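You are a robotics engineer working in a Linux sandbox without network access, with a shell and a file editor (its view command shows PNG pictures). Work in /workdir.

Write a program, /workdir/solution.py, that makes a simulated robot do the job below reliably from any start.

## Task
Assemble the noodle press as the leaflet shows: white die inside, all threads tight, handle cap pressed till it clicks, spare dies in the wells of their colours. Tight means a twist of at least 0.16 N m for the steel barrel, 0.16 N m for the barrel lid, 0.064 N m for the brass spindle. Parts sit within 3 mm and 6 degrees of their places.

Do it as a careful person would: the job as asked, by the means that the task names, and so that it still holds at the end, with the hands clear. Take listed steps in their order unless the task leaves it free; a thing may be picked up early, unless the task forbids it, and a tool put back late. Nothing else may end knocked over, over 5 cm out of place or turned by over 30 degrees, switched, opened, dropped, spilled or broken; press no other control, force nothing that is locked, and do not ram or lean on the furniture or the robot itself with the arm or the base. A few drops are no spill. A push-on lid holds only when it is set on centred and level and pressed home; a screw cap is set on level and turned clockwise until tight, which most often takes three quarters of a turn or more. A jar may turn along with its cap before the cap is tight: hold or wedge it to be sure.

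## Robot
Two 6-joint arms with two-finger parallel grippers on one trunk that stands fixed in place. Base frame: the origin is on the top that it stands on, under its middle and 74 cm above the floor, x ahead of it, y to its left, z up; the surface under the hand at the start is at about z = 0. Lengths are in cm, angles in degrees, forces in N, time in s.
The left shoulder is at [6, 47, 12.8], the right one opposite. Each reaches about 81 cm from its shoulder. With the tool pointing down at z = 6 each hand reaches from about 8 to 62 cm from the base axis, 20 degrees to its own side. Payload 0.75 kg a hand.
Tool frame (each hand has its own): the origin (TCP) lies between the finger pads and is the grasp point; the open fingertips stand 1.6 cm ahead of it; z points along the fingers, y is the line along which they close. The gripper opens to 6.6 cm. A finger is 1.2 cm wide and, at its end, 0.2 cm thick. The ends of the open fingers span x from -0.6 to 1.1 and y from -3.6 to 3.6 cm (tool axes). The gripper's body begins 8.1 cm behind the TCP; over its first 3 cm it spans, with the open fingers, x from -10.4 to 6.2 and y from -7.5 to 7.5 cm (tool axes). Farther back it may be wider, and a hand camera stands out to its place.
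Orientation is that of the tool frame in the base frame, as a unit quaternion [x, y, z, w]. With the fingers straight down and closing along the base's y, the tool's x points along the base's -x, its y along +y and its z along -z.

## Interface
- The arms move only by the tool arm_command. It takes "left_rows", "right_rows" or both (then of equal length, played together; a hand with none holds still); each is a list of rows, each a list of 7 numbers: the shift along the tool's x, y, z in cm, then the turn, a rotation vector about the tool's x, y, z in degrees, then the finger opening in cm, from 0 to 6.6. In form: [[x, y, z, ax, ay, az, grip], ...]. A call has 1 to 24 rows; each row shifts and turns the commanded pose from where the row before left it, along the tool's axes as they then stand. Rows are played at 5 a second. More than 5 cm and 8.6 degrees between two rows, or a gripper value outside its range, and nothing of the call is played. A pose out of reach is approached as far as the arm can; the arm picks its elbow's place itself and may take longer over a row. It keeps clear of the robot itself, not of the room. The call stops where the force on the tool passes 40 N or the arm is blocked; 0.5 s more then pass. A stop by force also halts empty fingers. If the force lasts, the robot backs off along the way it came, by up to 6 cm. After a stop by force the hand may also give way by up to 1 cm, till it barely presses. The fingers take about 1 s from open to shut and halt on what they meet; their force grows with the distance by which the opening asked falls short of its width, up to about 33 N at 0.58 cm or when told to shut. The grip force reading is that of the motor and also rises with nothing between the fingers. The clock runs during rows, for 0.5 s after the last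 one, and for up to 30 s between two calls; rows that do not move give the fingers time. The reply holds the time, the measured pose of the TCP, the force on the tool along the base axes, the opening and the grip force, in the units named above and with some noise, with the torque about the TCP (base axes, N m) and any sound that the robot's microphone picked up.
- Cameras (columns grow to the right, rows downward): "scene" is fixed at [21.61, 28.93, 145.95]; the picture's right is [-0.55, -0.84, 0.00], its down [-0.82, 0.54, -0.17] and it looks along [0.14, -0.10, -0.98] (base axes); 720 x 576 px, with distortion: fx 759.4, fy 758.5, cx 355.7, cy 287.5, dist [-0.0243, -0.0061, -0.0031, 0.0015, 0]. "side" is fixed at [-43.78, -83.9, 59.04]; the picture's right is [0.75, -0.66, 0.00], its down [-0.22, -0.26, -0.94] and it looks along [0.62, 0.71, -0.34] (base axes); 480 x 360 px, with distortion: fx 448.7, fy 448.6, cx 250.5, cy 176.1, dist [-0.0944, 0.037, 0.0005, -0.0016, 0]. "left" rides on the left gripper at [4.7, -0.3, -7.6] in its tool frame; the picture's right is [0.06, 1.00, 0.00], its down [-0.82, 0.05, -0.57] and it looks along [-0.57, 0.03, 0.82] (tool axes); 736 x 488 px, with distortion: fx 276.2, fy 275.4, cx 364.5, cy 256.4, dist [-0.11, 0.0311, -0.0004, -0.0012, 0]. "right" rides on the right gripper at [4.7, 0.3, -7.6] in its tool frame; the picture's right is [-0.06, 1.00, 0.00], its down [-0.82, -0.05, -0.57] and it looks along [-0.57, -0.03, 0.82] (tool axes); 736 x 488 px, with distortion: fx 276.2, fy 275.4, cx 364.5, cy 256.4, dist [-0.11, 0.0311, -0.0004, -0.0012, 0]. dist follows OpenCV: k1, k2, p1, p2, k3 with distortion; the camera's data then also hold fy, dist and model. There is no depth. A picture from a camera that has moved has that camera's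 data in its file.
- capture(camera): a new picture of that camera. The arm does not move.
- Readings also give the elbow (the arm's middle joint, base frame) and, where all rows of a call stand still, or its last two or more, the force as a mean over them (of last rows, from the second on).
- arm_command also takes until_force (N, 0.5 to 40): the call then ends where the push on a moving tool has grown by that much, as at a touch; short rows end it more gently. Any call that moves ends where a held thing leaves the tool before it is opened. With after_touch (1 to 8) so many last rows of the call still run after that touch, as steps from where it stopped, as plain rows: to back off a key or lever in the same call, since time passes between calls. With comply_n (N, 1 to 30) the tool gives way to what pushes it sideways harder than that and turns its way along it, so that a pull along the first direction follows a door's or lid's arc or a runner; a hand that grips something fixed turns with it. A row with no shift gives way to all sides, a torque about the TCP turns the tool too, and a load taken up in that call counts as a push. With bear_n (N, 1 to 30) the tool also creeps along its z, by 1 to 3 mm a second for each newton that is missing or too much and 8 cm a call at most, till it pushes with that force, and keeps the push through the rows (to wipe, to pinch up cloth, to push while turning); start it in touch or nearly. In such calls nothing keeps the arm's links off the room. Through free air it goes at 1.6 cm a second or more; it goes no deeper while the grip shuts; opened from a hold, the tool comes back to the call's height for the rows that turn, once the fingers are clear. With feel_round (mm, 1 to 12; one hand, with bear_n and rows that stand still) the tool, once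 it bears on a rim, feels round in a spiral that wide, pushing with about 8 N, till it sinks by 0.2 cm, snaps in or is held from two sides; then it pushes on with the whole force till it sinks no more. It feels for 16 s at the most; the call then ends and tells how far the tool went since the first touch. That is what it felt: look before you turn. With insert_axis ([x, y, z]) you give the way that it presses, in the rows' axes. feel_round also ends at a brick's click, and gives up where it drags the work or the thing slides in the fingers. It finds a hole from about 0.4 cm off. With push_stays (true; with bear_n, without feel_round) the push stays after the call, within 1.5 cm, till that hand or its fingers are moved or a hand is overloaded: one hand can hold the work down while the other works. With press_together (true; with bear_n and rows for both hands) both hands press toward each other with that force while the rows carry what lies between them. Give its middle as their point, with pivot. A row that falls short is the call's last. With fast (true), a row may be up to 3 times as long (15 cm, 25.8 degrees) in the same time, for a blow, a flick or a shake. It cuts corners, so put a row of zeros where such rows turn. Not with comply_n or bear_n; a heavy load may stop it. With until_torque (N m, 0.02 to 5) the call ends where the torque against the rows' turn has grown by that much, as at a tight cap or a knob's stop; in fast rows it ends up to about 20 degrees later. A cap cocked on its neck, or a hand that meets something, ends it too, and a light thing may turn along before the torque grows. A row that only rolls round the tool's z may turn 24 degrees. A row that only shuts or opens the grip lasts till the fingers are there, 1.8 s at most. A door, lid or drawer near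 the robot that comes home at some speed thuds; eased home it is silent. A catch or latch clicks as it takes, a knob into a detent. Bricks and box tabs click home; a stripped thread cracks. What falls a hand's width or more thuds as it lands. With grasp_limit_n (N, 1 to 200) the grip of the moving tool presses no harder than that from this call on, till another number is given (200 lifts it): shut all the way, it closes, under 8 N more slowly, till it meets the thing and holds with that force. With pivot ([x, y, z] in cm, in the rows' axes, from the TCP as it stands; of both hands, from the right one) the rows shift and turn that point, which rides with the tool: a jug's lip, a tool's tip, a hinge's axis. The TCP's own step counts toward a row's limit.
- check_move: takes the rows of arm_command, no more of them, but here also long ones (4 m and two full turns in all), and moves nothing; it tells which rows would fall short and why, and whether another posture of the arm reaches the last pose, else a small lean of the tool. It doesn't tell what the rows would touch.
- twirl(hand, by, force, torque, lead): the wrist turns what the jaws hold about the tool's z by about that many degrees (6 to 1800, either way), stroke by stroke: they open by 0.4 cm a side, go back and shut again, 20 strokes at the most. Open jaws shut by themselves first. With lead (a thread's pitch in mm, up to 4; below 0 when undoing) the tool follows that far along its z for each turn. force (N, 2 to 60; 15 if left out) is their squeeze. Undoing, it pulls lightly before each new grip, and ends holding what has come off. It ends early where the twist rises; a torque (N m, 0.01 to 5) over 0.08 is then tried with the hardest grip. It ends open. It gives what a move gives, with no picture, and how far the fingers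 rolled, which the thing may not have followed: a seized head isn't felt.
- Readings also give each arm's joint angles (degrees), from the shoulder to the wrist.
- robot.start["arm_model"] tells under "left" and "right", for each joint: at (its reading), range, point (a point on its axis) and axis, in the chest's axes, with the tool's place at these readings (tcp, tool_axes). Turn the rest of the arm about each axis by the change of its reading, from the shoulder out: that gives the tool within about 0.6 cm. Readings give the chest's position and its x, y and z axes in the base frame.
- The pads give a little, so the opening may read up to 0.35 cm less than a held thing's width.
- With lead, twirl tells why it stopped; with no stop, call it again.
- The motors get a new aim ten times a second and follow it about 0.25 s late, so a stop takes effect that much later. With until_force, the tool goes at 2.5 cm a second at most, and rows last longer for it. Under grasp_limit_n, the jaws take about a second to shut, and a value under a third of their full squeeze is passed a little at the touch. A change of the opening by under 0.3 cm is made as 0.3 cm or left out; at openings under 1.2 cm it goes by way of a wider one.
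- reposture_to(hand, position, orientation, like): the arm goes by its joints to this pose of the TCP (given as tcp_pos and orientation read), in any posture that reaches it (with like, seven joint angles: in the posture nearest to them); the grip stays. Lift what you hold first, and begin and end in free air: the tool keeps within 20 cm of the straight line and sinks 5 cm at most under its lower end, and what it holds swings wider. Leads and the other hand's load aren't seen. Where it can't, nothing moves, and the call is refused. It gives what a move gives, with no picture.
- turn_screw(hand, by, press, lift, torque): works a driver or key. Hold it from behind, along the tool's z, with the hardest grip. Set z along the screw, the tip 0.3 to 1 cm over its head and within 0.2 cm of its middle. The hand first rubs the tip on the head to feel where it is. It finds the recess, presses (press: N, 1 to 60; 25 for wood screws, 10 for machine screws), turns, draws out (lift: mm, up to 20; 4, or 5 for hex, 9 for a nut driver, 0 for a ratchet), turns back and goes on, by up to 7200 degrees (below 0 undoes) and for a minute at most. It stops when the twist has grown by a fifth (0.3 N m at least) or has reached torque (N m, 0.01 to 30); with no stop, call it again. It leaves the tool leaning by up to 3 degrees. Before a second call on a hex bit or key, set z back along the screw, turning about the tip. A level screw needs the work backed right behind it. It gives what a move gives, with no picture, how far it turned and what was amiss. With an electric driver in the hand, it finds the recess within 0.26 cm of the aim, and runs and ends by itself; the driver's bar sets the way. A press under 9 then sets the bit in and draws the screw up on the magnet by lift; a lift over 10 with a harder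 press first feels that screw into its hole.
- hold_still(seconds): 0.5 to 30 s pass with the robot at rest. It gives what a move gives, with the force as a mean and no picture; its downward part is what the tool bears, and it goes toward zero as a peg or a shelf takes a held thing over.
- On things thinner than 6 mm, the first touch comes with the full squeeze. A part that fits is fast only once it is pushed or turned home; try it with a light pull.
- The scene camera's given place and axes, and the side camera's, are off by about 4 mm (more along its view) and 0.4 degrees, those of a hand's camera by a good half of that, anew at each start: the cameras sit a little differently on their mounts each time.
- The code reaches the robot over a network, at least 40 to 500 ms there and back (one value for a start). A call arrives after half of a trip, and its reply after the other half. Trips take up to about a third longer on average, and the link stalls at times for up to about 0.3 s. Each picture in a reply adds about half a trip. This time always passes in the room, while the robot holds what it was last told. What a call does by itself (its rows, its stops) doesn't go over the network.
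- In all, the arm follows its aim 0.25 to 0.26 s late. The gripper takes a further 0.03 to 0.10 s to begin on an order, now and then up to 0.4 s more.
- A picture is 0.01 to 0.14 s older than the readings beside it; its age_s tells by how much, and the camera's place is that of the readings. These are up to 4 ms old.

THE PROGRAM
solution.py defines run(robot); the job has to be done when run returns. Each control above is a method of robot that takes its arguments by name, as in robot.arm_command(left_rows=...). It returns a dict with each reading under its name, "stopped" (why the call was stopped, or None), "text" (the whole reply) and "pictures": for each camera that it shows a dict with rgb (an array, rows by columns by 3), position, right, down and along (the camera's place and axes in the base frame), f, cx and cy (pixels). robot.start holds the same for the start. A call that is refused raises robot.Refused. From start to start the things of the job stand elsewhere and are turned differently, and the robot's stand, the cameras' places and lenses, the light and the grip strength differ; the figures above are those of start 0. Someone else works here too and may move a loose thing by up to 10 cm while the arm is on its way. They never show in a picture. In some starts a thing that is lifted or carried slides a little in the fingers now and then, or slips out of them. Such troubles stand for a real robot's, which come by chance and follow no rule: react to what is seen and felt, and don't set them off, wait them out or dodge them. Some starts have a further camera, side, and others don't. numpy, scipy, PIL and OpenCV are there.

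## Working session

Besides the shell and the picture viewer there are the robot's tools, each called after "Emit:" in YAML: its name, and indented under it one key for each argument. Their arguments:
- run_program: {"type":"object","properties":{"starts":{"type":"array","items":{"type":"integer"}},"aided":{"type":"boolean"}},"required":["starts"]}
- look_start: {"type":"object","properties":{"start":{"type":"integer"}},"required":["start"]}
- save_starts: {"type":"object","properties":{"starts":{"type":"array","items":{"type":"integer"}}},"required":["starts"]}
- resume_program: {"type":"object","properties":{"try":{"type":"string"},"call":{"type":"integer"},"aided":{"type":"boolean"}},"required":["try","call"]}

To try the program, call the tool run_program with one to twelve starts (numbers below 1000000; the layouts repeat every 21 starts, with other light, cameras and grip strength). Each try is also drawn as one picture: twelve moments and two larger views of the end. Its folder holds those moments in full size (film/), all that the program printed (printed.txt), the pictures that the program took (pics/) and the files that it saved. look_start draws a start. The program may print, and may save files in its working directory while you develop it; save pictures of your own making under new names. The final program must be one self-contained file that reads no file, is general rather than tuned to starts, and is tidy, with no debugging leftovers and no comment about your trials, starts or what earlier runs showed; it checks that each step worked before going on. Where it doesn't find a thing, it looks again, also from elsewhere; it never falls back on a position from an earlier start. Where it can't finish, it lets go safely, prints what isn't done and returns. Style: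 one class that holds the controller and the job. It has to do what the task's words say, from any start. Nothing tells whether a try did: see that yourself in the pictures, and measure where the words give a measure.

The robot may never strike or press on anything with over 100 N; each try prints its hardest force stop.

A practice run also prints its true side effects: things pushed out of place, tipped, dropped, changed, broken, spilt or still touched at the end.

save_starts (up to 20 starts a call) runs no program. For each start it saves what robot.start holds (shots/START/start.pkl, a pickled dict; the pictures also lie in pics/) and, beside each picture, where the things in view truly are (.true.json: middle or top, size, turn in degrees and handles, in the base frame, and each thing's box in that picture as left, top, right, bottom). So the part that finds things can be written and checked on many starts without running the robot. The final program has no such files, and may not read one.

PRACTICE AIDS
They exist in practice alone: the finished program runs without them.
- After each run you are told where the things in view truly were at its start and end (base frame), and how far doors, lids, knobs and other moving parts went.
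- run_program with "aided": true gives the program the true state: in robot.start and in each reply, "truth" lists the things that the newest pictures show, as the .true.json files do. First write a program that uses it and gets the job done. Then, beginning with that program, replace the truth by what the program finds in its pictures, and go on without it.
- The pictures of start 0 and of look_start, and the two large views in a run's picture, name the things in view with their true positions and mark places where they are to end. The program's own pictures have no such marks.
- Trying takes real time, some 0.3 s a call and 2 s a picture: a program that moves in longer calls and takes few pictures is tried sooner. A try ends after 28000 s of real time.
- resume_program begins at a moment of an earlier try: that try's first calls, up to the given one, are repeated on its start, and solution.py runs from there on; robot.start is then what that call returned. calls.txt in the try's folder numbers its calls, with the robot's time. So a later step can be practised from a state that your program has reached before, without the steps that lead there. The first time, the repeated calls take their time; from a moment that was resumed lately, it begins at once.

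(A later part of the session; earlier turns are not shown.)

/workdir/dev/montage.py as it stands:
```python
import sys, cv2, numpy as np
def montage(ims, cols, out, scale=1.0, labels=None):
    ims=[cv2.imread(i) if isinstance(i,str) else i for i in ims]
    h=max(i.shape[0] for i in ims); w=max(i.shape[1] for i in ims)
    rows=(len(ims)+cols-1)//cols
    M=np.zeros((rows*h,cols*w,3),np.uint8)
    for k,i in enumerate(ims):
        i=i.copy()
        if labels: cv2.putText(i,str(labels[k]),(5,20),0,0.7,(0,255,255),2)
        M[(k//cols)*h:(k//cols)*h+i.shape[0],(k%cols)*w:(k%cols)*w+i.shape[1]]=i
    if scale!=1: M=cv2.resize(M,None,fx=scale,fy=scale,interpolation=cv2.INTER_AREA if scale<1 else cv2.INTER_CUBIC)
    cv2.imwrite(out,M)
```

```bash
cd /workdir; cat src/h_job.py | sed -n 1,290p
```

```text
    # ------------------------------------------------------------ planning

    def seat(self, part):
        """The pose that a part has in the finished press."""
        if part is self.foot or part.done:
            return part.T
        return self.seat(part.carrier) @ part.place

    @staticmethod
    def efforts(arm, part, T, above=0.0, final=False):
        """How awkward a part at T is for an arm: for each grip, and each turn that leaves the part as it was."""
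        poses = T[..., None, :, :] @ symmetries(part.kind)
        costs = np.full((len(GRIPS[part.kind]), *poses.shape[:-2]), np.inf)
        for cost, grip in zip(costs, GRIPS[part.kind]):
            tried = (poses[..., 2, :3] @ grip.T[:3, 2] < -0.2) & (grip.firm or not final)
            tools = poses[tried] @ grip.T
            cost[tried] = strain(arm, tools) + strain(arm, shift(z=above) @ tools) + (tilt(tools @ DOWN) / 60) ** 2 + grip.cost / 2
            if final and part.kind in THREADS:
                cost[tried] += strain(arm, poses[tried] @ rz(-40) @ grip.T) / 4
        return costs

    def offers(self, arm, part, T, above=0.0, also=(), final=False):
        """For each grip on a part at T, the least cost at which the hand keeps clear, and the pose of the part for it.

        After tries that failed, the costs are shuffled a little so that another grip gets its turn,
        and the fingers may brush what the part lies on.
        """
        poses, costs = T @ symmetries(part.kind), self.efforts(arm, part, T, above, final)
        obstacles, least = [*self.obstacles(arm, part, other_arm=False), *also], 0.03 - 0.04 * part.tries * (not final)
        for cost, grip in zip(costs, GRIPS[part.kind]):
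            tried, room = cost < 4.5, np.full(len(cost), -1.0)
            if tried.any():
                tools = poses[tried] @ grip.T
                q = inverse(arm, np.vstack([tools, tools @ shift(z=-3)]))
                room[tried] = self.clearance(arm, q, grip.opening, obstacles).reshape(2, -1).min(0)
            cost += np.where(room > least, 0.6 * np.maximum(1 - room / 0.6, 0) ** 2, np.inf)
        costs += 0.3 * part.tries * np.random.default_rng(part.tries).random(costs.shape)
        return costs.min(1), poses[costs.argmin(1)]

    def placings(self, part, also=()):
        """For each arm that may mount a part, its offers at the part's place.  The left arm builds the press itself."""
        goal = shift(z=part.rest) @ self.seat(part)
        return [(arm, *self.offers(arm, part, goal, part.depth + 0.4, also, final=True))
                for arm in (self.arms if part.tint in WELLS else [self.left])]

    def direct(self, part):
        """The cheapest way to carry a part to its place in one grip."""
        best = Record(cost=np.inf)
        for arm, places, ends in self.placings(part):
            picks, starts = self.offers(arm, part, part.T)
            k = (picks + places).argmin()
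            if picks[k] + places[k] < best.cost:
                best = Record(cost=picks[k] + places[k], arm=arm, grip=GRIPS[part.kind][k], start=starts[k], goal=ends[k])
        return best

    def free_spots(self, part, also):
        """Poses in which a part lies on a level with room round it, well apart, and what speaks against each."""
        grid = block((4, -34, 0), (58, 50, 0), 0.5).reshape(109, 169, 3)
        inside = -np.max(np.abs(apply(inv(self.board.T), grid)[..., :2]) - [17, 37], -1)
        grid[..., 2] = np.where(inside > 0, 1.2, 0)
        others = [t for t in self.obstacles(self.left, part, self.board, other_arm=False) if t is not TABLE]
        room = np.min([3 * np.abs(inside), *(gaps([*others, *also], grid + [0, 0, z], 6) for z in (0.5, 3))], 0)
        cells = np.argwhere(np.ones((27, 47))) * 3 + 14
        spots, found = grid[tuple(cells.T)], []
        for R in lies(part.kind):
            T = resting(thing(part.kind, R @ shift(z=-middle(part.kind))), 0)
            rim = apply(T, corners(part))[:, :2] / 0.5
            covered = cells[:, None] + np.unique(np.vstack([share * rim for share in np.linspace(0, 1, 9)]).round(), axis=0)
            spare = room[tuple(np.clip(covered, 0, [108, 168]).astype(int).T)].min(0)
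            costs, chosen = 0.8 * np.maximum(1 - spare / 5, 0) ** 2 + norm(spots - part.T[:3, 3]) / 300, []
            for k in np.argsort(costs):
                if spare[k] > 1.2 and all(norm(spots[k] - spots[chosen]) > 4.4):
                    chosen.append(k)
            found += [(shift(*spots[k]) @ T, costs[k]) for k in chosen]
        return found

    def relay(self, part, also=()):
        """The cheapest way to set a part down where it can be carried to its place in one grip."""
        best = Record(cost=np.inf)
        ways = [(T, tipping, 0.6 + drawback) for (T, drawback), tipping in product(self.free_spots(part, also), tippings(part))]
        if not ways:
            return best
        lying, tipped, extra = (np.array(column) for column in zip(*ways))
        picks = [(arm, *self.offers(arm, part, part.T)) for arm in self.arms]
        for second, place, _ in self.placings(part, also):
            onward = (self.efforts(second, part, lying).min(2) + place[:, None]).min(0)
            for first, pick, starts in [offer for offer in picks if np.isfinite(offer[1]).any()]:
                least = 0.4 * (self.efforts(first, part, lying @ tipped, 1).min(2) + pick[:, None]).min(0) + onward + extra
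                for tried, n in enumerate(np.argsort(least)[:60]):
                    if least[n] + 0.03 * tried >= best.cost:
                        break
                    drops, ends = self.offers(first, part, lying[n] @ tipped[n], 1)
                    k = (pick + drops).argmin()
                    cost = 0.4 * (pick[k] + drops[k]) + (self.offers(second, part, lying[n], 0, also)[0] + place).min() + extra[n]
                    if cost < best.cost:
                        best = Record(cost=cost, arm=first, grip=GRIPS[part.kind][k], start=starts[k], goal=ends[k], lie=lying[n])
        return best

    # ------------------------------------------------------------ handling

    def refit(self, part, T, views, spread):
        """Fits a part, from the pose T on, to the views."""
        there = posed(part, T)
        return fit([there], views, shift(*centre(there)), spread, self.rest_of(part), (7, 4, 2.5, 1.5, 1, 0.7))

    def move(self, arm, T, **options):
        stop = self.slide(arm, T, **options)
        if stop:
            raise Failure('the %s arm was %s' % (arm.side, stop))

    def close_on(self, arm, part, grip):
        """Goes in from the pose in front of a grip and shuts the fingers on the part; tells where it then sits in the hand."""
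        tool = part.T @ grip.T
        self.move(arm, eased(arm, tool @ shift(z=-2)))
        self.settle(arm, eased(arm, tool @ shift(z=-2)), 0.1)
        for allowed in (0.25, 0.3, 0.4, 0.6):
            self.move(arm, tool, pace=0.6, free=False)
            if norm((tool - self.tool(arm))[:3, 3]) < allowed:
                break
        else:
            raise Failure('the fingers do not get round the %s' % part.name)
        self.set_grip(arm, 0)
        error = step_of(inv(tool) @ self.tool(arm))
        self.note('grip', part.name, arm.width - grip.width, error)
        if not -0.45 < arm.width - grip.width < 0.35:
            self.slide(arm, self.tool(arm), free=False)
            raise Failure('the fingers did not close on the %s' % part.name)
        return inv(grip.T @ nudge(error * [1, 0, 1, 0, 1, 1]))

    def take(self, plan, part):
        """Looks at a part from close by, grasps it and lifts it."""
        arm, grip = plan.arm, plan.grip
        self.use(arm)
        part.T, arm.grip = plan.start, grip.opening
        self.travel(arm, eased(arm, part.T @ grip.T @ shift(z=-5)))
        found = self.refit(part, part.T, [self.look(arm)], (0.5, 0.5, 0.1, 2, 2, 5))
        self.note('take', part.name, arm.side, 'lean', tilt(part.T @ grip.T @ DOWN), found.score, found.count, found.step)
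        if found.score < max(0.4, 0.7 * part.score):
            raise Failure('the %s is not where it was' % part.name)
        part.T = arm.source = found.motion @ part.T
        arm.hold, arm.held = self.close_on(arm, part, grip), part
        self.move(arm, eased(arm, shift(z=3) @ self.tool(arm)))

    def sight_load(self, arm, view):
        """Corrects where the load sits, as it may slide or swing between the fingers; tells whether it was made out."""
        part, tool = arm.held, self.tool(arm)
        part.T = tool @ arm.hold
        pads = apply(tool, block((0.3, -arm.width / 2, 0.4), (0.3, arm.width / 2, TIPS), max(arm.width, 0.01)))
        while gaps([part], pads).min() < -0.38:     # the fingers have closed further, on a thinner place
            part.T = shift(z=-0.2) @ part.T
            arm.hold = inv(tool) @ part.T
        slight = [(0, 0, 0), (0.35, 0, 0), (-0.35, 0, 0), (0, 0.35, 0), (0, -0.35, 0), (0, 0, 8), (0, 0, -8)]
        fits, hiders = [], [p for p in self.parts if p.done and gaps([p], centre(part)[None]) < 3]
        for starts in (slight, product((-0.7, 0, 0.7), (-0.6, 0, 0.6, 1.2), range(-30, 31, 10))):
            if not fits or max(f.score for f in fits) < 0.5:
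                fits += [fit([part], [view], tool @ shift(z=1), np.array([0.2, 0.05, 0.15, 1, 4, 1.5]) * (1 + abs(pitch) / 15), hiders,
                             (4, 2.5, 1.5, 1, 0.7, 0.6), (x, 0, z, 0, pitch, 0)) for x, z, pitch in starts]
        found = max(fits, key=lambda f: f.score - 0.1 * norm(f.step[:3]) - 0.005 * norm(f.step[3:]))
        self.note('load', found.score, found.count, found.step, len(fits), arm.width)
        if found.score > 0.36:
            part.T = found.motion @ part.T
            arm.hold = inv(tool) @ part.T
        return found.score > 0.36

    def sight_carrier(self, part, views):
        """Corrects the place of the foot or bridge under a part, with all that it carries; tells by how much.

        It can only slide and turn, so what is off in height and tilt is corrected in the views.
        """
        group, seat = [part.carrier, *(p for p in self.parts if p.done and p.carrier is part.carrier)], self.seat(part)
        found = fit(group, views, seat, [0.25, 0.25, 0.15, 0.3, 0.3, 1], self.rest_of(*group))
        self.note('carrier', part.carrier.name, found.score, found.count, found.step)
        if found.score < 0.45 or found.count < 60:
            return np.eye(4)
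        motion = seat @ nudge(found.step * [1, 1, 0, 0, 0, 1]) @ inv(seat)
        for t in group:
            t.T = motion @ t.T
        for view in views:
            view.T = motion @ inv(found.motion) @ view.T
        return motion

    def hover(self, arm, goal, height, final=False):
        """Brings the load that high over its goal, and corrects by sight; tells where the goal then is."""
        self.travel(arm, eased(arm, shift(z=height + 0.8) @ goal @ inv(arm.hold)))
        view = self.look(arm)
        made_out = self.sight_load(arm, view)
        if final:
            goal = self.sight_carrier(arm.held, [view]) @ goal
        tool = shift(z=height) @ goal @ inv(arm.hold)
        if final and not made_out or not np.isfinite(strain(arm, tool)):
            raise Failure('the %s has slid in the fingers' % arm.held.name)
        self.move(arm, tool, pace=0.5)
        self.settle(arm, tool)
        self.note('over', step_of(inv(goal) @ arm.held.T), 'lean', tilt(tool @ DOWN))
        return goal

    def sink(self, arm, goal, deepest=-0.7):
        """Lowers the load toward its goal till it rests on something; tells how much higher it stays."""
        aimed = height = arm.held.T[2, 3] - goal[2, 3]
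        held_up = 0
        while held_up < 2 and (held_up or aimed > deepest):
            aimed, before = aimed if held_up else max(aimed - 0.3, deepest), height
            self.move(arm, shift(z=aimed) @ goal @ inv(arm.hold), pace=0.2, free=False)
            height = arm.held.T[2, 3] - goal[2, 3]
            self.note('sink', aimed, step_of(inv(goal) @ arm.held.T), arm.force)
            held_up = held_up + 1 if height > max(aimed + 0.35, before - 0.12) else 0
            if held_up and height < 0.2:
                break
        return height

    def wiggle(self, arm, goal, height):
        """Rubs the load round on what it rests on, lightly, so that it may find its way in."""
        shares = np.sin(np.linspace(0, np.pi, 40))
        poses = [shift(z=height - 0.4) @ goal @ shift(*apply(rz(28 * k), [0.22 * share, 0, 0]))
                 @ rz(8 * share * np.sin(k / 3) * (arm.held.kind == 'handle')) for k, share in enumerate(shares)]
        if self.follow(arm, inverse(arm, np.array(poses) @ inv(arm.hold)), pace=0.12, free=False):
            raise Failure('the %s arm was stopped' % arm.side)

    def set_in(self, arm, goal):
        """Lowers the load into its place; where it doesn't sit well, lifts it and tries again, then a little aside."""
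        part = arm.held
        deepest, heights, tilts = SEATING.get(part.name, USUAL_SEATING)
        asides = [(0, 0), (0, 0), (0.14, 0), (-0.14, 0), (0, 0.14), (0, -0.14)]
        for aside, highest, steepest in zip(asides, np.linspace(*heights, 6), np.linspace(*tilts, 6)):
            goal = self.hover(arm, goal, part.depth + 0.4, final=True)
            height = self.sink(arm, shift(*aside) @ goal, deepest)
            if height > highest and part.kind == 'pillar':
                height = self.sink(arm, goal, 2 * deepest)
            elif height > highest and part.kind != 'spindle':
                self.wiggle(arm, goal, height)
                height = self.sink(arm, goal, deepest)
            self.note('in', height)
            if height <= highest and self.sight_load(arm, self.look(arm)):
                error = step_of(inv(goal) @ part.T)
                self.note('seated', error)
                if norm(error[:2]) < 0.45 and error[2] < highest + 0.05 and norm(error[3:5]) < steepest:
                    return
            self.move(arm, eased(arm, shift(z=goal[2, 3] + part.depth + 1 - part.T[2, 3]) @ self.tool(arm)), free=False)
        raise Failure('the %s does not go into its place' % part.name)

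    def let_go(self, arm, width):
        arm.held = None
        self.set_grip(arm, width)
        self.move(arm, eased(arm, self.tool(arm) @ shift(z=-4.5)))

    def put_down(self, arm, goal, height=0.5):
        self.hover(arm, goal, height)
        self.sink(arm, goal)
        self.let_go(arm, min(arm.width + 1.6, OPEN))

    def shift_over(self, plan, part):
        """Carries a part to a place from which it is easier to mount."""
        self.note('relay', plan.cost, plan.arm.side, plan.goal[:3, 3])
        self.take(plan, part)
        self.put_down(plan.arm, plan.goal)
        part.T = shift(*(part.T - plan.goal)[:2, 3]) @ plan.lie

    # ------------------------------------------------------------ threads

    def swing(self, arm, part, tools, width, most_strain, least_bend):
        """For each of the tool poses, how far it can be turned clockwise about an upright part's axis."""
        poses = about(part.T[:3, 3], rz(-np.arange(0, 310, 10)))[None] @ tools[:, None]
        q = inverse(arm, poses)
        good = (strain(arm, poses) < most_strain) & (bend(arm, poses) > least_bend)
        good[:, 1:] &= np.abs(np.diff(q, axis=1)).max(2) < 30
        good = np.cumprod(good, 1) > 0
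        if good.any():
            good[good] = self.clearance(arm, q[good], width, self.obstacles(arm, part)) > 0
        return 10 * (np.cumprod(good, 1).sum(1) - 1)

    def stroke(self, arm, part):
        """Turns a part that the fingers hold as far as the arm can, or till it is tight.

        Tells the angle and whether the part is tight.
        """
        (lead, _, torque), start = THREADS[part.kind], self.tool(arm)
        span = self.swing(arm, part, start[None], arm.width, 2, min(22, arm.q[2] - 1))[0]
        self.note('stroke', span, 'lean', tilt(start @ DOWN), arm.q)

        def turn_to(goal, **options):
            angles = np.linspace(angle, goal, int(abs(goal - angle) / 3) + 2)
            poses = np.array([shift(z=-0.2 - lead * a / 360) @ about(part.T[:3, 3], rz(-a)) @ start for a in angles])
            stop = self.follow(arm, inverse(arm, poses), pace=1.5, free=False, **options)
            if stop and 'torque' not in stop:
                raise Failure('the %s arm was %s' % (arm.side, stop))
            turned = goal + wrap(heading(start[:, 1]) - heading(self.tool(arm)[:, 1]) - goal, 360)
            self.note('tw', goal, turned, 'z', self.tool(arm)[2, 3], arm.torque, arm.width)
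            return turned if stop else goal, bool(stop)
```

```bash
cd /workdir; cat src/h_job.py | sed -n 291,540p; cat src/i_run.py
```

```text
        angle, careful, tight = 0, 0, False
        while angle < span and not tight:
            if careful:
                angle, careful = turn_to(angle + (1.5 if arm.torque[2] > 0.6 * torque else 2.5))[0], careful - 1
            else:
                angle, stopped = turn_to(min(angle + 85, span), until_torque=0.1)
                careful = 3 * stopped
            if arm.torque[2] > 0.1:
                careful = 3
            tight = arm.torque[2] >= torque
        part.T = shift(z=-lead * angle / 360) @ part.T
        return angle, tight

    def screw(self, arm, part):
        """Turns a part that has been set on its thread, stroke by stroke, till it is tight."""
        choice, tight = TWISTS[part.kind], False
        while not tight:
            if part.turned > 360 * THREADS[part.kind][1] + 700:
                raise Failure('the %s does not get tight' % part.name)
            if not arm.held:
                seat = self.seat(part)
                poses = shift(z=max(part.T[2, 3] - seat[2, 3], 0)) @ seat @ symmetries(part.kind)
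                tools = np.vstack([poses @ grip.T for grip in choice])
                k = (self.swing(arm, part, tools, choice[0].opening, 0.6, 26) - 2 * tilt(tools @ DOWN)).argmax()
                part.T, arm.grip = poses[k % len(poses)], choice[0].opening
                self.travel(arm, eased(arm, tools[k] @ shift(z=-4.5)))
                self.close_on(arm, part, choice[k // len(poses)])
            arm.held = None
            angle, tight = self.stroke(arm, part)
            part.turned += max(angle, 10)
            self.let_go(arm, choice[0].opening)
        self.note('tight', part.turned)

    # ------------------------------------------------------------ handle and cap

    def align_handle(self, handle, spindle):
        """Turns the handle's place so that it fits the spindle's hexagon, is easy to reach and lies near the bridge's line."""
        views = self.inspect(self.left, apply(spindle.T, [0, 0, 4.4]), 3)
        level = shift(*spindle.T[:3, 3]) @ rz(heading(spindle.carrier.T[:, 0]))
        fits = {a: fit([thing('hexagon', level @ rz(a))], views, level @ shift(z=4.4), [0.1, 0.1, 0.1, 0.3, 0.3, 3],
                       blurs=(1.5, 1, 0.7, 0.6)) for a in range(-30, 30, 6)}
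        best = max(fits, key=lambda a: fits[a].score)
        self.note('hex', np.array([f.score for f in fits.values()]), best, fits[best].step)

        def cost(turn):
            handle.place = shift(*handle.place[:3, 3]) @ rz(turn)
            return self.placings(handle)[0][1].min() + (turn / 70) ** 2
        cost(min(best + fits[best].step[5] + np.array([-60, 0, 60]), key=cost))

    def press_home(self, arm, cap):
        """Bears on the cap with the shut fingertips, ever harder, till it clicks.

        The press stands loose on its pillars, so the joints are led on to keep the tips right over its axis.
        """
        top = shift(*apply(self.seat(cap), [0, 0, 1.5 + cap.rest]))
        tools = np.array([top @ rz(a) @ rx(lean) @ DOWN @ shift(-0.3, 0, -TIPS)
                          for a in range(0, 360, 15) for lean in leans(40, 5)])
        tool = tools[(strain(arm, shift(z=1.5) @ tools) + (tilt(tools @ DOWN) / 30) ** 2).argmin()]
        self.travel(arm, eased(arm, shift(z=3) @ tool))
        self.set_grip(arm, 0)
        self.move(arm, shift(z=0.7) @ tool)
        self.settle(arm, shift(z=0.7) @ tool)
        self.move(arm, shift(z=-0.2) @ tool, pace=0.3, free=False)
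        aim, stop = inverse(arm.nominal, arm.aim), None
        for _ in range(24):
            q, height = arm.q + arm.offset, (self.tool(arm) - tool)[2, 3]
            self.note('press', step_of(inv(top) @ self.tool(arm) @ inv(tool) @ top), arm.force, self.heard)
            if self.heard or stop or arm.force[2] > 34 or height < -0.8:
                break
            lever = (apply(forward(arm, q + 0.1 * np.eye(6)), [0, 0, TIPS]) - apply(self.tool(arm), [0, 0, TIPS]))[:, 2] / 0.1
            aim += 0.8 * (inverse(arm, shift(z=height) @ tool) - q) - 2.2 * lever / STIFFNESS
            stop = self.send(arm, [forward(arm.nominal, aim)] * 2)
        self.move(arm, shift(z=height) @ tool, free=False)
        self.move(arm, eased(arm, shift(z=3) @ tool))
        self.set_grip(arm, 4)
        if not self.heard:
            raise Failure('the cap does not click')

    # ------------------------------------------------------------ the job

    def sits(self, part, views, higher=0.0):
        """Whether the views show a part in its place, or at most so much higher."""
        self.sight_carrier(part, views)
        fits = {z: self.refit(part, shift(z=z) @ self.seat(part), views, (0.3, 0.3, 0.3, 5, 5, 3)) for z in (0, higher / 2, higher)}
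        z, found = max(fits.items(), key=lambda item: item[1].score)
        self.note('sits', part.name, found.score, found.count, z, found.step)
        rise, lean = z + found.step[2], norm(found.step[3:])
        if part.tint in WELLS and rise + 2.1 * np.radians(lean) > 0.18:
            return False
        return found.score > 0.47 and found.count > 35 and norm(found.step[:2]) < 0.25 and -0.3 < rise < higher + 0.22 and lean < 4.5

    def check(self, arm, part, higher=0.0):
        """Looks whether a part is in its place; in doubt, from three more sides.

        If it is not, it gets the pose in which it lies askew on that place, or none.
        """
        if part.kind not in ('die', 'spindle') and self.sits(part, [self.look(arm)], higher):
            return True
        seat = self.seat(part)
        views = self.inspect(arm, centre(posed(part, seat)), 3)
        if self.sits(part, views, higher):
            return True
        starts = [shift(*apply(rz(way), [aside, 0, 0])) @ about(seat[:3, 3], rz(way) @ ry(lean) @ rz(-way)) @ shift(z=z) @ seat
                  for way, (aside, lean), z in product(range(0, 360, 60), ((0.2, -6), (0.7, -15), (0.1, 12), (0.8, 0)),
                                                       (0.2, part.rest + part.depth / 2, part.rest + part.depth))]
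        fits = [self.refit(part, T, views, (0.4, 0.4, 0.4, 8, 8, 8)) for T in starts]
        k = np.argmax([found.score for found in fits])
        part.T = levelled(part.kind, fits[k].motion @ starts[k]) if fits[k].score > 0.52 else None
        self.note('askew', part.name, fits[k].score, step_of(inv(seat) @ fits[k].motion @ starts[k]))
        return False

    def clear_the_way(self):
        """Moves the parts that the press would shut in while they can still be reached."""
        press = []
        for part in self.parts:
            if part.T is not None and not part.set_on and press:
                now, then = (min(self.offers(arm, part, part.T, 0, also)[0].min() for arm in self.arms) for also in ((), press))
                if then >= now + 0.8:
                    self.at_hand, plan = part, self.relay(part, press)
                    if np.isfinite(plan.cost):
                        self.shift_over(plan, part)
                    elif np.isinf(then) and part.tries < 6:
                        raise Failure('there is no way to move the %s aside' % part.name)
            press.append(posed(part, self.seat(part)))

    def bring(self, part):
        """Sets a part onto its place, by way of another place if no grip serves both ends well; tells with which arm."""
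        if part.kind == 'handle':
            self.align_handle(part, self.named('spindle'))
        plan = self.direct(part)
        self.note('direct', part.name, plan.cost)
        if plan.cost > 1.6:
            relay = self.relay(part)
            if relay.cost < plan.cost:
                self.shift_over(relay, part)
                plan = self.direct(part)
        if not np.isfinite(plan.cost):
            raise Failure('there is no way to grasp the %s' % part.name)
        self.take(plan, part)
        self.heard = ''
        self.set_in(plan.arm, plan.goal)
        part.set_on, part.turned = True, 0
        if part.kind not in THREADS:
            self.let_go(plan.arm, plan.grip.opening)
        return plan.arm

    def mount(self, part):
        """Does one step of the leaflet, and checks it."""
        self.at_hand = part
        if part.T is None:
            self.find(part, centre(posed(part, self.seat(part))) if part.tries else None)
        arm = self.left if part.set_on else self.bring(part)
        self.use(arm)
        if part.kind in THREADS:
            self.screw(arm, part)
        if part.kind == 'cap' and not self.heard:
            if not self.check(arm, part, part.rest):
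                raise Failure('the cap is not on the spindle')
            self.press_home(arm, part)
        if not self.check(arm, part):
            raise Failure('the %s does not sit in its place' % part.name)
        part.T, part.done = self.seat(part), True

    def free_hands(self):
        """Puts back what a hand still holds, or else opens it and draws it back."""
        for arm in self.arms:
            if arm.held:
                self.set_grip(arm, 0)
            if arm.held and arm.width > 0.15 and not arm.held.set_on:
                try:
                    self.put_down(arm, arm.source, 3)
                except Failure as trouble:
                    print('While putting back: %s.' % trouble)
            if arm.held or arm.grip < 0.1:
                arm.held = None
                self.set_grip(arm, min(arm.width + 1.4, OPEN))
            if not arm.parked:
                self.slide(arm, eased(arm, self.tool(arm) @ shift(z=-3)), free=False)

    def loose_parts(self):
        """The parts that can be taken up without undoing a later step."""
        return [p for p in self.parts if p.T is not None and not (p.set_on and self.named('bridge').set_on)]

    def make_room(self, part):
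        """Takes away the nearest loose part if it keeps the fingers from this one."""
        rim = apply(part.T, corners(part))
        near = [p for p in self.loose_parts() if p is not part and gaps([p], rim).min() < 3]
        if near and all(np.isinf(self.offers(arm, part, part.T)[0]).all() for arm in self.arms):
            other = min(near, key=lambda p: gaps([p], rim).min())
            plan = self.relay(other)
            if np.isfinite(plan.cost):
                self.at_hand, other.set_on, other.done = other, False, False
                self.shift_over(plan, other)

    def recover(self):
        """After a trouble, frees the hands, looks whether what stands loose is still in place, and finds the part at hand."""
        part = self.at_hand
        self.free_hands()
        for loose in [p for p in self.loose_parts() if p.done and not self.unseen]:
            loose.done = False
            loose.done = loose.set_on = self.check(self.left, loose)
        last = centre(posed(part, self.seat(part) if part.T is None else part.T))
        if part.set_on:
            part.set_on = self.check(self.left, part, part.rest) or part.turned > 300
        else:
            part.T = None
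        if part.T is None:
            self.find(part, last)
        part.tries += norm(centre(part) - last) < 1
        if not part.set_on:
            self.make_room(part)

    def work(self):
        """Takes the steps in their order, and each one anew after a trouble."""
        troubles, in_trouble = 0, False
        while not all(part.done for part in self.parts):
            try:
                if not self.has_bearings:
                    self.get_bearings()
                elif in_trouble:
                    self.recover()
                in_trouble = False
                if not self.parts[0].set_on:
                    self.clear_the_way()
                self.mount(next(part for part in self.parts if not part.done))
            except Failure as trouble:
                troubles, in_trouble = troubles + 1, True
                print('Trouble: %s.' % trouble)
                self.note('TROUBLE', trouble)
                if troubles > (30 if self.has_bearings else 2) or self.at_hand.tries > 7:
                    raise

    def assemble(self):
        """Does the job, takes the hands clear whatever has gone wrong, and tells what isn't done."""
        for stage in (self.work, self.free_hands, self.withdraw):
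            try:
                stage()
            except Exception as trouble:
                print('Giving up: %s.' % trouble)
        undone = [part.name for part in self.parts if not part.done]
        print('Not done: %s.' % ', '.join(undone) if undone else 'The press is assembled.')


def run(robot):
    NoodlePress(robot).assemble()
```

```bash
cd /workdir; for s in 21009 21028; do echo == $s; n=$(grep -a -n GONE runs/047_start$s/log.txt | head -1 | cut -d: -f1); sed -n "$((n-32)),$((n))p" runs/047_start$s/log.txt | grep -v "head pan" | cut -c1-200; done; ls runs/047_start21009/obs | tail -3; ls runs/047_start21009/pics | tail -3; cat dev/off.py | head -60
```

```text
== 21009
[391 685s] load 0.65 102 [ 0.01  0.   -0.03  0.71  2.6  -0.51] 7 1.68
[391 685s] seated [ 0.02 -0.03  0.01 -0.79  2.1   0.17]
[394 688s] load 0.74 102 [ 0.01 -0.    0.02  0.1   0.64 -0.08] 7 1.68
[394 688s] carrier foot 0.77 340 [ 0.02 -0.02  0.   -0.    0.32 -0.03]
[397 693s] over [ 0.01  0.01  1.4  -0.09 -0.02 -0.06] lean 18.91
[398 694s] sink 1.10 [-0.    0.07  1.15  0.1   0.1   0.03] [-2.1  2.9 -1.8]
[399 696s] sink 0.80 [-0.01 -0.07  0.88 -0.1  -0.   -0.01] [ 0.1  0.2 -0.5]
[400 698s] sink 0.50 [-0.06  0.02  0.47  0.04 -0.06  0.1 ] [ 0.3 -1.3 -1.3]
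[401 699s] sink 0.20 [-0.07 -0.1   0.21 -0.16  0.1  -0.04] [-0.8  0.5 -1.6]
[402 700s] sink -0.10 [-0.01  0.02 -0.03  0.06 -0.07 -0.07] [-0.6  1.2 -0.6]
[403 702s] sink -0.20 [ 0.09  0.02 -0.03  0.02 -0.32  0.18] [-0.9  0.4 -1.2]
[403 702s] in -0.03
[404 702s] load 0.65 96 [-0.03  0.   -0.   -0.05  1.21  0.06] 7 1.68
[404 702s] seated [ 0.11  0.05 -0.01  0.13  0.73  0.03]
[407 706s] carrier foot 0.75 349 [ 0.03  0.02 -0.    0.07  0.33  0.04]
[407 706s] TRIAL B [ 0.11  0.05 -0.01  0.13  0.73  0.03] -1.20 open 1.00 0.00 back 0.74 0.03 -
[410 711s] grip pillar -0.12 [ 0.08  0.08  0.05 -0.01 -0.14  0.  ]
[413 715s] load 0.78 99 [ 0.08 -0.08  0.02  0.06  0.48 -0.45] 7 1.68
[413 715s] carrier foot 0.78 353 [-0.01 -0.03  0.02 -0.02  0.27 -0.  ]
[416 719s] over [-0.05  0.03  1.83  0.11  0.07  0.03] lean 15.62
[417 721s] sink 1.53 [ 0.01 -0.03  1.65 -0.1  -0.03  0.05] [-2.2  3.  -2.4]
[418 723s] sink 1.23 [-0.05  0.01  1.37  0.15  0.23  0.09] [-2.2  3.3 -2.4]
[419 725s] sink 0.93 [ 0.01 -0.05  0.99 -0.14 -0.19 -0.03] [-1.5  1.  -1.7]
[420 726s] sink 0.63 [ 0.07 -0.    0.91  0.07 -0.34 -0.01] [-1.8  3.  -1.9]
[421 728s] sink 0.33 [ 0.03 -0.01  0.48 -0.    0.03  0.04] [-2.8  4.  -2.1]
[422 730s] sink 0.03 [-0.01 -0.05  0.08 -0.07  0.12  0.12] [-2.2  2.2 -2.5]
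[423 732s] sink -0.20 [-0.01 -0.04 -0.02 -0.05 -0.14 -0.05] [-2.7  3.6 -1.4]
[423 732s] in -0.02
[424 732s] load 0.65 100 [ 0.   -0.   -0.03  0.01  1.37 -0.02] 7 1.68
[424 732s] seated [-0.04 -0.02  0.   -0.01  1.13  0.16]
[427 735s] carrier foot 0.78 361 [-0.    0.    0.02  0.03  0.26  0.03]
[427 735s] TRIAL B [-0.04 -0.02  0.   -0.01  1.13  0.16] -1.40 open 1.00 0.00 back 0.17 0.01 -
[427 735s] GONE B
== 21028
[702 1274s] seated [-0.2  -0.06  0.01 -0.07  1.78  0.07]
[705 1279s] load 0.74 95 [-0.05  0.01 -0.01 -0.26 -3.11  0.2 ] 7 1.68
[705 1279s] carrier foot 0.72 350 [ 0.01  0.01  0.13 -0.4   0.57 -0.05]
[711 1289s] over [ 0.01 -0.01  1.35  0.04 -0.03  0.09] lean 14.43
[712 1291s] sink 1.05 [ 0.24  0.    1.71  0.07 -0.55  0.05] [-3.8  4.9 -1.5]
[713 1293s] sink 1.05 [0.01 0.05 1.01 0.14 0.03 0.09] [-0.7 -0.3 -1.5]
[714 1295s] sink 0.75 [-0.05  0.01  0.17  0.13  0.14 -0.21] [ 5.2 -6.9  0.2]
[715 1296s] sink 0.45 [-0.06 -0.02  0.27  0.09  0.13  0.04] [-0.5 -0.3 -0.1]
[716 1298s] sink 0.15 [-0.03  0.    0.23  0.13  0.02  0.14] [ 1.9 -2.6 -0.5]
[717 1300s] sink -0.15 [ 0.03 -0.02  0.29  0.11 -0.39  0.13] [-3.6  5.4 -1.8]
[718 1302s] sink -0.15 [ 0.17 -0.   -0.04  0.01 -0.18  0.02] [ 2.8 -2.3  2.6]
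[719 1303s] sink -0.20 [ 0.08 -0.04  0.1  -0.08 -0.49 -0.  ] [-2.7  4.5 -1.7]
[719 1303s] in 0.10
[720 1303s] load 0.66 96 [-0.01 -0.01 -0.04 -0.1   0.26  0.03] 7 1.68
[720 1303s] seated [ 0.06 -0.11  0.17 -0.02 -0.32  0.  ]
[723 1308s] load 0.69 96 [ 0.01 -0.    0.01  0.02  0.56 -0.02] 7 1.68
[723 1308s] carrier foot 0.70 355 [ 0.03 -0.01  0.12 -0.38  0.51  0.08]
[725 1311s] over [ 0.04  0.05  1.69  0.11 -0.14  0.03] lean 15.25
[726 1313s] sink 1.39 [0.09 0.04 1.14 0.03 0.22 0.08] [ 3.4 -2.8  0.6]
[727 1315s] sink 1.09 [-0.11 -0.1   0.23 -0.29  0.56  0.  ] [-1.1  0.8 -2.1]
[728 1317s] sink 0.79 [ 0.04 -0.08  0.86 -0.05  0.16 -0.11] [-4.5  5.5 -3.8]
[729 1318s] sink 0.49 [ 0.26 -0.06  0.87  0.04 -0.46 -0.17] [ 1.9 -2.3  0.8]
[730 1321s] sink 0.49 [ 0.13 -0.06  0.5   0.05 -0.29  0.13] [-1.3  0.4 -1.5]
[731 1322s] sink 0.19 [ 0.12 -0.06  0.49 -0.11 -0.25  0.11] [ 1.6 -3.  -0.7]
[732 1325s] sink -0.11 [ 0.16 -0.03 -0.    0.1  -0.39  0.11] [ 1.5 -3.7  2.4]
[733 1326s] sink -0.20 [ 0.17 -0.04  0.21 -0.14 -0.41  0.03] [ 1.4 -2.4  0.3]
[734 1328s] sink -0.20 [ 0.09 -0.09  0.    0.01 -0.2  -0.05] [-3.2  4.3 -2.4]
[734 1328s] in 0.00
[735 1328s] load 0.63 98 [-0.    0.   -0.02  0.32  2.01 -0.22] 7 1.68
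[735 1328s] seated [-0.03 -0.05  0.07 -0.46  1.72  0.12]
[738 1334s] carrier foot 0.71 368 [-0.02 -0.04  0.09  0.57 -0.08  0.41]
[738 1334s] TRIAL B [-0.03 -0.05  0.07 -0.46  1.72  0.12] -2.40 open 1.00 0.00 back 0.16 0.04 -
[738 1334s] GONE B
159.pkl
160.pkl
end.pkl
966_left.png
976_left.json
976_left.png
"""offline helpers: the sources plus loading of logged views"""
import glob, pickle, sys, time
exec(''.join(open(f).read() for f in sorted(glob.glob('/workdir/src/*.py')) + ['/workdir/dev/hooks.py']))
sys.path.insert(0, '/workdir/dev')
from montage import montage
np.set_printoptions(linewidth=200, suppress=True, precision=2)
def rundir(run, start=None): return sorted(glob.glob('/workdir/runs/%03d_start%s' % (run, '*' if start is None else start)))[0]
def obs(d, k):
    o = pickle.load(open('%s/obs/%03d.pkl' % (d, k), 'rb')); o['pic']['rgb'] = cv2.imdecode(o['pic']['rgb'], 1)
    v = make_view(o['pic']); v.T = o['T']; v.free = cv2.imdecode(o['free'], 0); v.o = Record(**o); v.rgb = o['pic']['rgb']; v.number = k; v.q = o['q']
    return v
def allobs(d, tag=None):
    out = []
    for f in sorted(glob.glob(d + '/obs/[0-9][0-9][0-9].pkl')):
        if tag is None or pickle.load(open(f, 'rb'))['tag'].startswith(tag): out.append(obs(d, int(f[-7:-4])))
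    return out
def end(d): return pickle.load(open(d + '/obs/end.pkl', 'rb'))
def known(v, *names): return [thing(k, T, n) for n, k, T in v.o.things if T is not None and (not names or n in names or k in names)]
def draw(v, things=(), hiders=(), box=None, size=None, mask=True, gain=1.0, spacing=4):
    img = np.clip(v.rgb[:, :, ::-1] * gain, 0, 255).astype(np.uint8).copy()
    if mask: cv2.drawContours(img, cv2.findContours(1 - v.free, cv2.RETR_LIST, cv2.CHAIN_APPROX_SIMPLE)[0], -1, (255, 0, 255), 1)
    uv = outline(v, things, hiders, spacing)[1] if things else np.zeros((0, 2))
    A = np.eye(3)[:2]
    if size:
        if box is None: box = (*(uv.min(0) + uv.max(0)) / 2, np.ptp(uv, axis=0).max() * 0.65 + 6) if len(uv) else (368, 244, 368)
        z = size / 2 / box[2]; A = np.array([[z, 0, size / 2 - z * box[0]], [0, z, size / 2 - z * box[1]]])
        img = cv2.warpAffine(img, A, (size, size), flags=cv2.INTER_CUBIC)
    for u in uv @ A[:, :2].T + A[:, 2]: cv2.circle(img, tuple((u * 16).round().astype(int).tolist()), 13, (0, 255, 0), -1, cv2.LINE_AA, 4)
    return img
def restored(run, start, name='stock'): return Dev(None, '%s/ck_%s.pkl' % (rundir(run, start), name), log=False)
```

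```bash
cd /workdir; sed -n 1,260p src/g_control.py
```

```text
class Failure(Exception):
    """A step did not come out as it should."""


class NoodlePress:
    """The controller of both arms, and the job."""

    def __init__(self, robot):
        self.robot = robot
        self.left, self.right = self.arms = [self.make_arm(side) for side in ('left', 'right')]
        self.foot, self.board = thing('foot'), thing('board')
        self.parts = [thing(kind, None, tint, carrier=carrier, place=place, rest=rest, depth=depth,
                            set_on=False, turned=0, done=False, tries=0)
                      for kind, tint, carrier, place, rest, depth in STEPS]
        self.things = [self.foot, self.board, *self.parts, *(thing('holder', None, 'wood') for _ in range(3))]
        for part in self.parts:
            part.carrier = self.named(part.carrier)
        self.room, self.unseen, self.sights, self.heard, self.at_hand = [], [ANYTHING], [], '', self.parts[0]
        self.has_bearings = False

    def named(self, name):
        return next(t for t in self.things if t.name == name)

    def other(self, arm):
        return self.right if arm is self.left else self.left

    def rest_of(self, *but):
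        return [t for t in self.things if t.T is not None and not any(t is b for b in but)]

    # ------------------------------------------------------------ readings

    def make_arm(self, side):
        start = self.robot.start
        model = start['arm_model'][side]
        joints = np.array([*(model['point'][k] for k in (1, 3, 5)), model['tcp']])
        arm = Record(side=side, shoulder=np.round(joints[0] + start['chest position'], 1),
                     lengths=norm(np.diff(joints, axis=0)), offset=np.zeros(6), remount=np.zeros(6),
                     grip=OPEN, held=None, hold=None, parked=False)
        arm.root = shift(*arm.shoulder)
        arm.nominal = Record(root=arm.root, lengths=arm.lengths)
        self.read(arm, start)
        self.relax(arm)
        arm.lens = make_view(start['pictures'][side])
        arm.mount = inv(arm.aim) @ arm.lens.T
        arm.base = fixture('base', lathe([(0, 0), (11, 0), (11, 2.5), (6.5, 4), (6.5, 16), (0, 16)],
                                         shift(*arm.shoulder[:2])))
        return arm

    @staticmethod
    def read(arm, reply):
        T = shift(*reply[arm.side + '_tcp_pos'])
        T[:3, :3] = Rotation.from_quat(reply[arm.side + '_orientation']).as_matrix()
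        arm.q, arm.width = inverse(arm.nominal, T), reply[arm.side + '_width']
        arm.force, arm.torque, arm.angles = (np.array(reply[arm.side + name]) for name in ('_force', '_torque', '_joint angles'))

    @staticmethod
    def tool(arm):
        """The true pose of an arm's tool."""
        return forward(arm, arm.q + arm.offset)

    def call(self, arm, control, **arguments):
        reply = getattr(self.robot, control)(**arguments)
        for each in self.arms:
            self.read(each, reply)
        self.heard += str(reply.get('heard') or '')
        if arm.held:
            arm.held.T = self.tool(arm) @ arm.hold
        return reply

    # ------------------------------------------------------------ moving

    def send(self, arm, aims, **options):
        """Plays commanded poses, one a row; tells why the arm stopped, if it did."""
        rows, T = [], arm.aim
        for aim in aims:
            step = step_of(inv(T) @ aim)
            count = int(max(norm(step[:3]) / 4.8, norm(step[3:]) / 8.3)) + 1
            for A in [between(T, aim, (k + 1) / count) for k in range(count)]:
                row = step_of(inv(T) @ A).round(2)      # the robot takes two decimals
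                rows.append([*map(float, row), float(arm.grip)])
                T = T @ nudge(row)
        for k in range(0, len(rows), 24):
            reply = self.call(arm, 'arm_command', **{arm.side + '_rows': rows[k:k + 24]}, **options)
            if reply['stopped']:
                self.relax(arm)
                return reply['stopped']
        arm.aim = T
        return None

    @staticmethod
    def relax(arm):
        """After a stop, the arm is aimed at where it stands."""
        arm.aim, arm.moves = forward(arm.nominal, arm.q), 0

    def follow(self, arm, path, pace=2.6, rest=1, free=True, **options):
        """Runs along true joint angles at pace cm a row, leading each joint by its sag and friction.

        In free air, what the joints miss at the end corrects the reckoning of where the arm is aimed.
        """
        steps = step_of(inv(forward(arm, path[:-1])) @ forward(arm, path[1:]))
        way = np.r_[0, np.cumsum(np.maximum(norm(steps[:, :3]), norm(steps[:, 3:]) / 2.8) + 1e-9)]
        count = int(way[-1] / pace) + 1
        shares = np.ones(count) if count < 3 else np.r_[0.5, np.ones(count - 1), 0.5, 0.15]
        marks = way[-1] * np.cumsum(shares) / shares.sum()
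        aims, last, play = [], arm.q, np.zeros(6)
        for q in np.stack([np.interp(marks, way, angles) for angles in path.T], 1) - arm.offset:
            play, last = np.clip(play + (q - last) / 0.1, -1, 1), q
            aims.append(forward(arm.nominal, q + trail(q, play)))
        stop = self.send(arm, aims + rest * aims[-1:] + [forward(arm.nominal, q + trail(q, 0))], **options)
        if free and not stop:
            arm.moves += 1
            miss = np.clip(q - arm.q, -1, 1) * np.abs(play)
            arm.aim = forward(arm.nominal, inverse(arm.nominal, arm.aim) - max(1 / (arm.moves + 1), 0.15) * miss)
            error = step_of(inv(forward(arm.nominal, q)) @ forward(arm.nominal, arm.q))
            if norm(error[:3]) > 1.5 or norm(error[3:]) > 2.2:
                self.note('RESYNC', error)
                arm.aim, arm.moves = forward(arm.nominal, arm.q + trail(arm.q, 0)), 0
        return stop

    def slide(self, arm, T, pace=1.0, **options):
        """Moves the tool straight to T."""
        if bend(arm, T) < LOWEST[2] - 3:
            raise Failure('the %s arm does not reach so far' % arm.side)
        return self.follow(arm, straight_line(arm, self.tool(arm), T), pace, **options)

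    def settle(self, arm, T, within=0.05, tries=6):
        """Brings the tool to T in free air, closely in all but height."""
        for _ in range(tries):
            now = self.tool(arm)
            miss = (T - now)[:3, 3]
            if norm(miss[:2]) < within and abs(miss[2]) < 0.4 and norm(step_of(inv(now) @ T)[3:]) < 0.7:
                return
            if self.slide(arm, shift(z=-miss[2]) @ T if abs(miss[2]) < 0.4 else T, rest=2):
                raise Failure('the arm was stopped')

    def crook(self, arm):
        """A straight elbow may go on to bend the wrong way; turning the wrist past its stop bends it the right way."""
        if arm.angles[3] < 20:
            q = np.array([arm.q[0], arm.q[1] + arm.q[2] / 2, 0, arm.q[3], HIGHEST[4] + 15, arm.q[5]])
            self.send(arm, [forward(arm.nominal, q)] * 5)
            self.relax(arm)
            if arm.angles[3] < 16:
                raise Failure('the %s elbow does not bend' % arm.side)

    def set_grip(self, arm, width):
        arm.grip = float(np.clip(width, 0, OPEN))
        self.send(arm, [arm.aim] * 2)

    # ------------------------------------------------------------ keeping clear

    def obstacles(self, arm, *but, other_arm=True):
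        other = self.other(arm)
        elbow, wrist, tool = links(other, other.q + other.offset)
        fore = lathe([(0, 0), (5, 0), (5, other.lengths[1]), (0, other.lengths[1])], wrist @ shift(z=-other.lengths[1]))
        hand = lathe([(0, -22), (11, -22), (11, -6), (5, 2), (0, 2)], tool)
        return [TABLE, POST, *self.room, *self.unseen, arm.base, other.base,
                *other_arm * [fixture('other arm', fore, hand)], *self.rest_of(arm.held, *but)]

    @staticmethod
    def rooms(arm, q, width, obstacles, load=None):
        """For each set of true joint angles, the room round the hand with the points of a load, and round the forearm.

        The robot keeps the hand, where it reads it, off the arm's own base, so that counts as well.
        """
        elbow, wrist, tool = links(arm, q)
        balls = hand_balls(width)
        read = apply(forward(arm.nominal, q - arm.offset), balls[:, :3]) - [*arm.shoulder[:2], 0]
        off_base = np.maximum(norm(read[..., :2]) - 11.7, read[..., 2] - 8.5) - balls[:, 3]
        if load is not None:
            balls = np.vstack([balls, np.c_[load, np.zeros(len(load))]])
        fore = np.linspace(elbow[:, :3, 3], wrist[:, :3, 3], 6, axis=1)
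        room = gaps(obstacles, np.concatenate([apply(tool, balls[:, :3]), fore], 1), 7) - np.r_[balls[:, 3], np.full(6, 4.5)]
        return np.c_[np.hstack([room[:, :-6], off_base]).min(1), room[:, -6:].min(1)]

    def clearance(self, arm, q, width, obstacles):
        return self.rooms(arm, q, width, obstacles).min(1)

    @staticmethod
    def raised(arm, T, height, reach, swerve):
        """T at that height, swung toward the middle, and drawn in till the wrist is within reach of the shoulder."""
        T = about(arm.shoulder, rz(-swerve * np.sign(arm.shoulder[1]))) @ shift(z=max(height - T[2, 3], 0)) @ T
        way = T[:3, 3] - arm.lengths[2] * T[:3, 2] - arm.shoulder
        beyond = norm(way[:2]) - np.sqrt(max(reach ** 2 - way[2] ** 2, 400))
        return shift(*-max(beyond, 0) * unit(way[:2])) @ T

    def route(self, arm, goal):
        """The lowest way to goal that keeps clear, as true joint angles, or None."""
        if not np.isfinite(strain(arm, goal)):
            return None
        start, obstacles = self.tool(arm), self.obstacles(arm)
        load = apply(arm.hold, corners(arm.held)) if arm.held else None
        width = max(arm.width, arm.grip)
        ends = self.rooms(arm, inverse(arm, np.array([start, goal])), width, obstacles, load)
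        best = -1, None
        for swerve, height, reach in [(0, 0, 60), *product((0, 20, -20), (6, 9, 12, 16, 20, 24, 28), (59.5, 52, 44))]:
            stops = inverse(arm, np.array([start, *(self.raised(arm, T, height, reach, swerve) for T in (start, goal)), goal]))
            if height and not np.isfinite(strain(arm, forward(arm, stops[1:3]))).all():
                continue
            path = np.vstack([joint_line(a, b) for a, b in zip(stops, stops[1:])])
            elbow, _, tool = links(arm, path)
            places = np.stack([tool[:, :3, 3], elbow[:, :3, 3]], 1)
            need = np.minimum(1.8, np.minimum(*(room - 0.15 + 0.3 * norm(places - end)
                                                for room, end in zip(ends, places[[0, -1]]))))
            spare = (self.rooms(arm, path, width, obstacles, load) - need).min()
            if spare >= 0:
                return path
            if spare > best[0]:
                best = spare, path
        return best[1]

    def reach(self, arm, goal):
        """Moves the tool to goal if there is a clear way; tells whether there was one."""
        path = self.route(arm, goal)
        stop = path is not None and self.follow(arm, path)
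        if stop:
            raise Failure('the %s arm was %s' % (arm.side, stop))
        return path is not None

    def travel(self, arm, goal):
        if not self.reach(arm, goal):
            raise Failure('there is no clear way for the %s arm' % arm.side)

    def park(self, arm):
        way = -np.sign(arm.shoulder[1]) * 14
        self.travel(arm, shift(*arm.shoulder[:2], 20) @ rz(way) @ shift(23) @ DOWN)
        arm.parked = True

    def withdraw(self):
        for arm in self.arms:
            if not arm.parked:
                self.park(arm)

    def use(self, arm):
        if not self.other(arm).parked:
            self.park(self.other(arm))
        arm.parked = False

    # ------------------------------------------------------------ looking

    @staticmethod
    def camera(arm, q):
        """The true pose of a hand's camera at the read joint angles q."""
        return forward(arm, q + arm.offset) @ arm.mount @ nudge(arm.remount)

    def look(self, arm):
        """A view from a hand's camera, with the fingers masked."""
        view = make_view(self.robot.capture(camera=arm.side)['pictures'][arm.side])
        view.q = arm.q = inverse(arm.nominal, view.T @ inv(arm.mount))
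        view.T, view.arm = self.camera(arm, view.q), arm
        view.free = finger_mask(posed(view, arm.mount @ nudge(arm.remount)), arm.width)
        return view

    def outlooks(self, arm, target, distances, leans=(0, 15, 30, 45)):
        """Tool poses in reach and in free air whose camera has target in the open part of its picture."""
        turns = np.array([rz(a) @ ry(lean) @ rz(b) @ DOWN for lean in leans
                          for a in range(0, 360, 30 if lean else 360) for b in range(0, 360, 30)])
        poses = np.vstack([shift(*target) @ turns @ shift(*-apply(arm.mount, d * unit(np.array([0, -0.42, 1]))))
                           for d in distances])
```

```bash
cd /workdir; ls runs/047_start21009/pics | grep -E "^4[12]" | grep png | tr '\n' ' '; echo; ls runs/047_start21028/pics | grep -E "^7[23]" | grep png| tr '\n' ' '; echo; sed -n 420,430p runs/047_start21009/calls.txt | cut -c1-300; cat > /tmp/m.py <<'E'
import cv2, numpy as np, glob
def g(s,n):
    f=glob.glob('/workdir/runs/047_start%d/pics/%03d_left.png'%(s,n))
    return cv2.imread(f[0]) if f else np.zeros((488,736,3),np.uint8)
cv2.imwrite('/tmp/o.png', np.vstack([np.hstack([g(21009,424),g(21009,427)]),np.hstack([g(21028,735),g(21028,738)])]))
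E
python3 /tmp/m.py
```

```text
414_left.png 417_left.png 423_left.png 
729_left.png 732_left.png 
420 726.1 s arm_command
421 728.1 s arm_command
422 730.1 s arm_command
423 731.5 s arm_command
424 731.6 s capture
425 733.0 s arm_command
426 735.4 s arm_command
427 735.5 s capture
428 741.1 s arm_command
429 741.2 s capture
430 743.5 s arm_command
```

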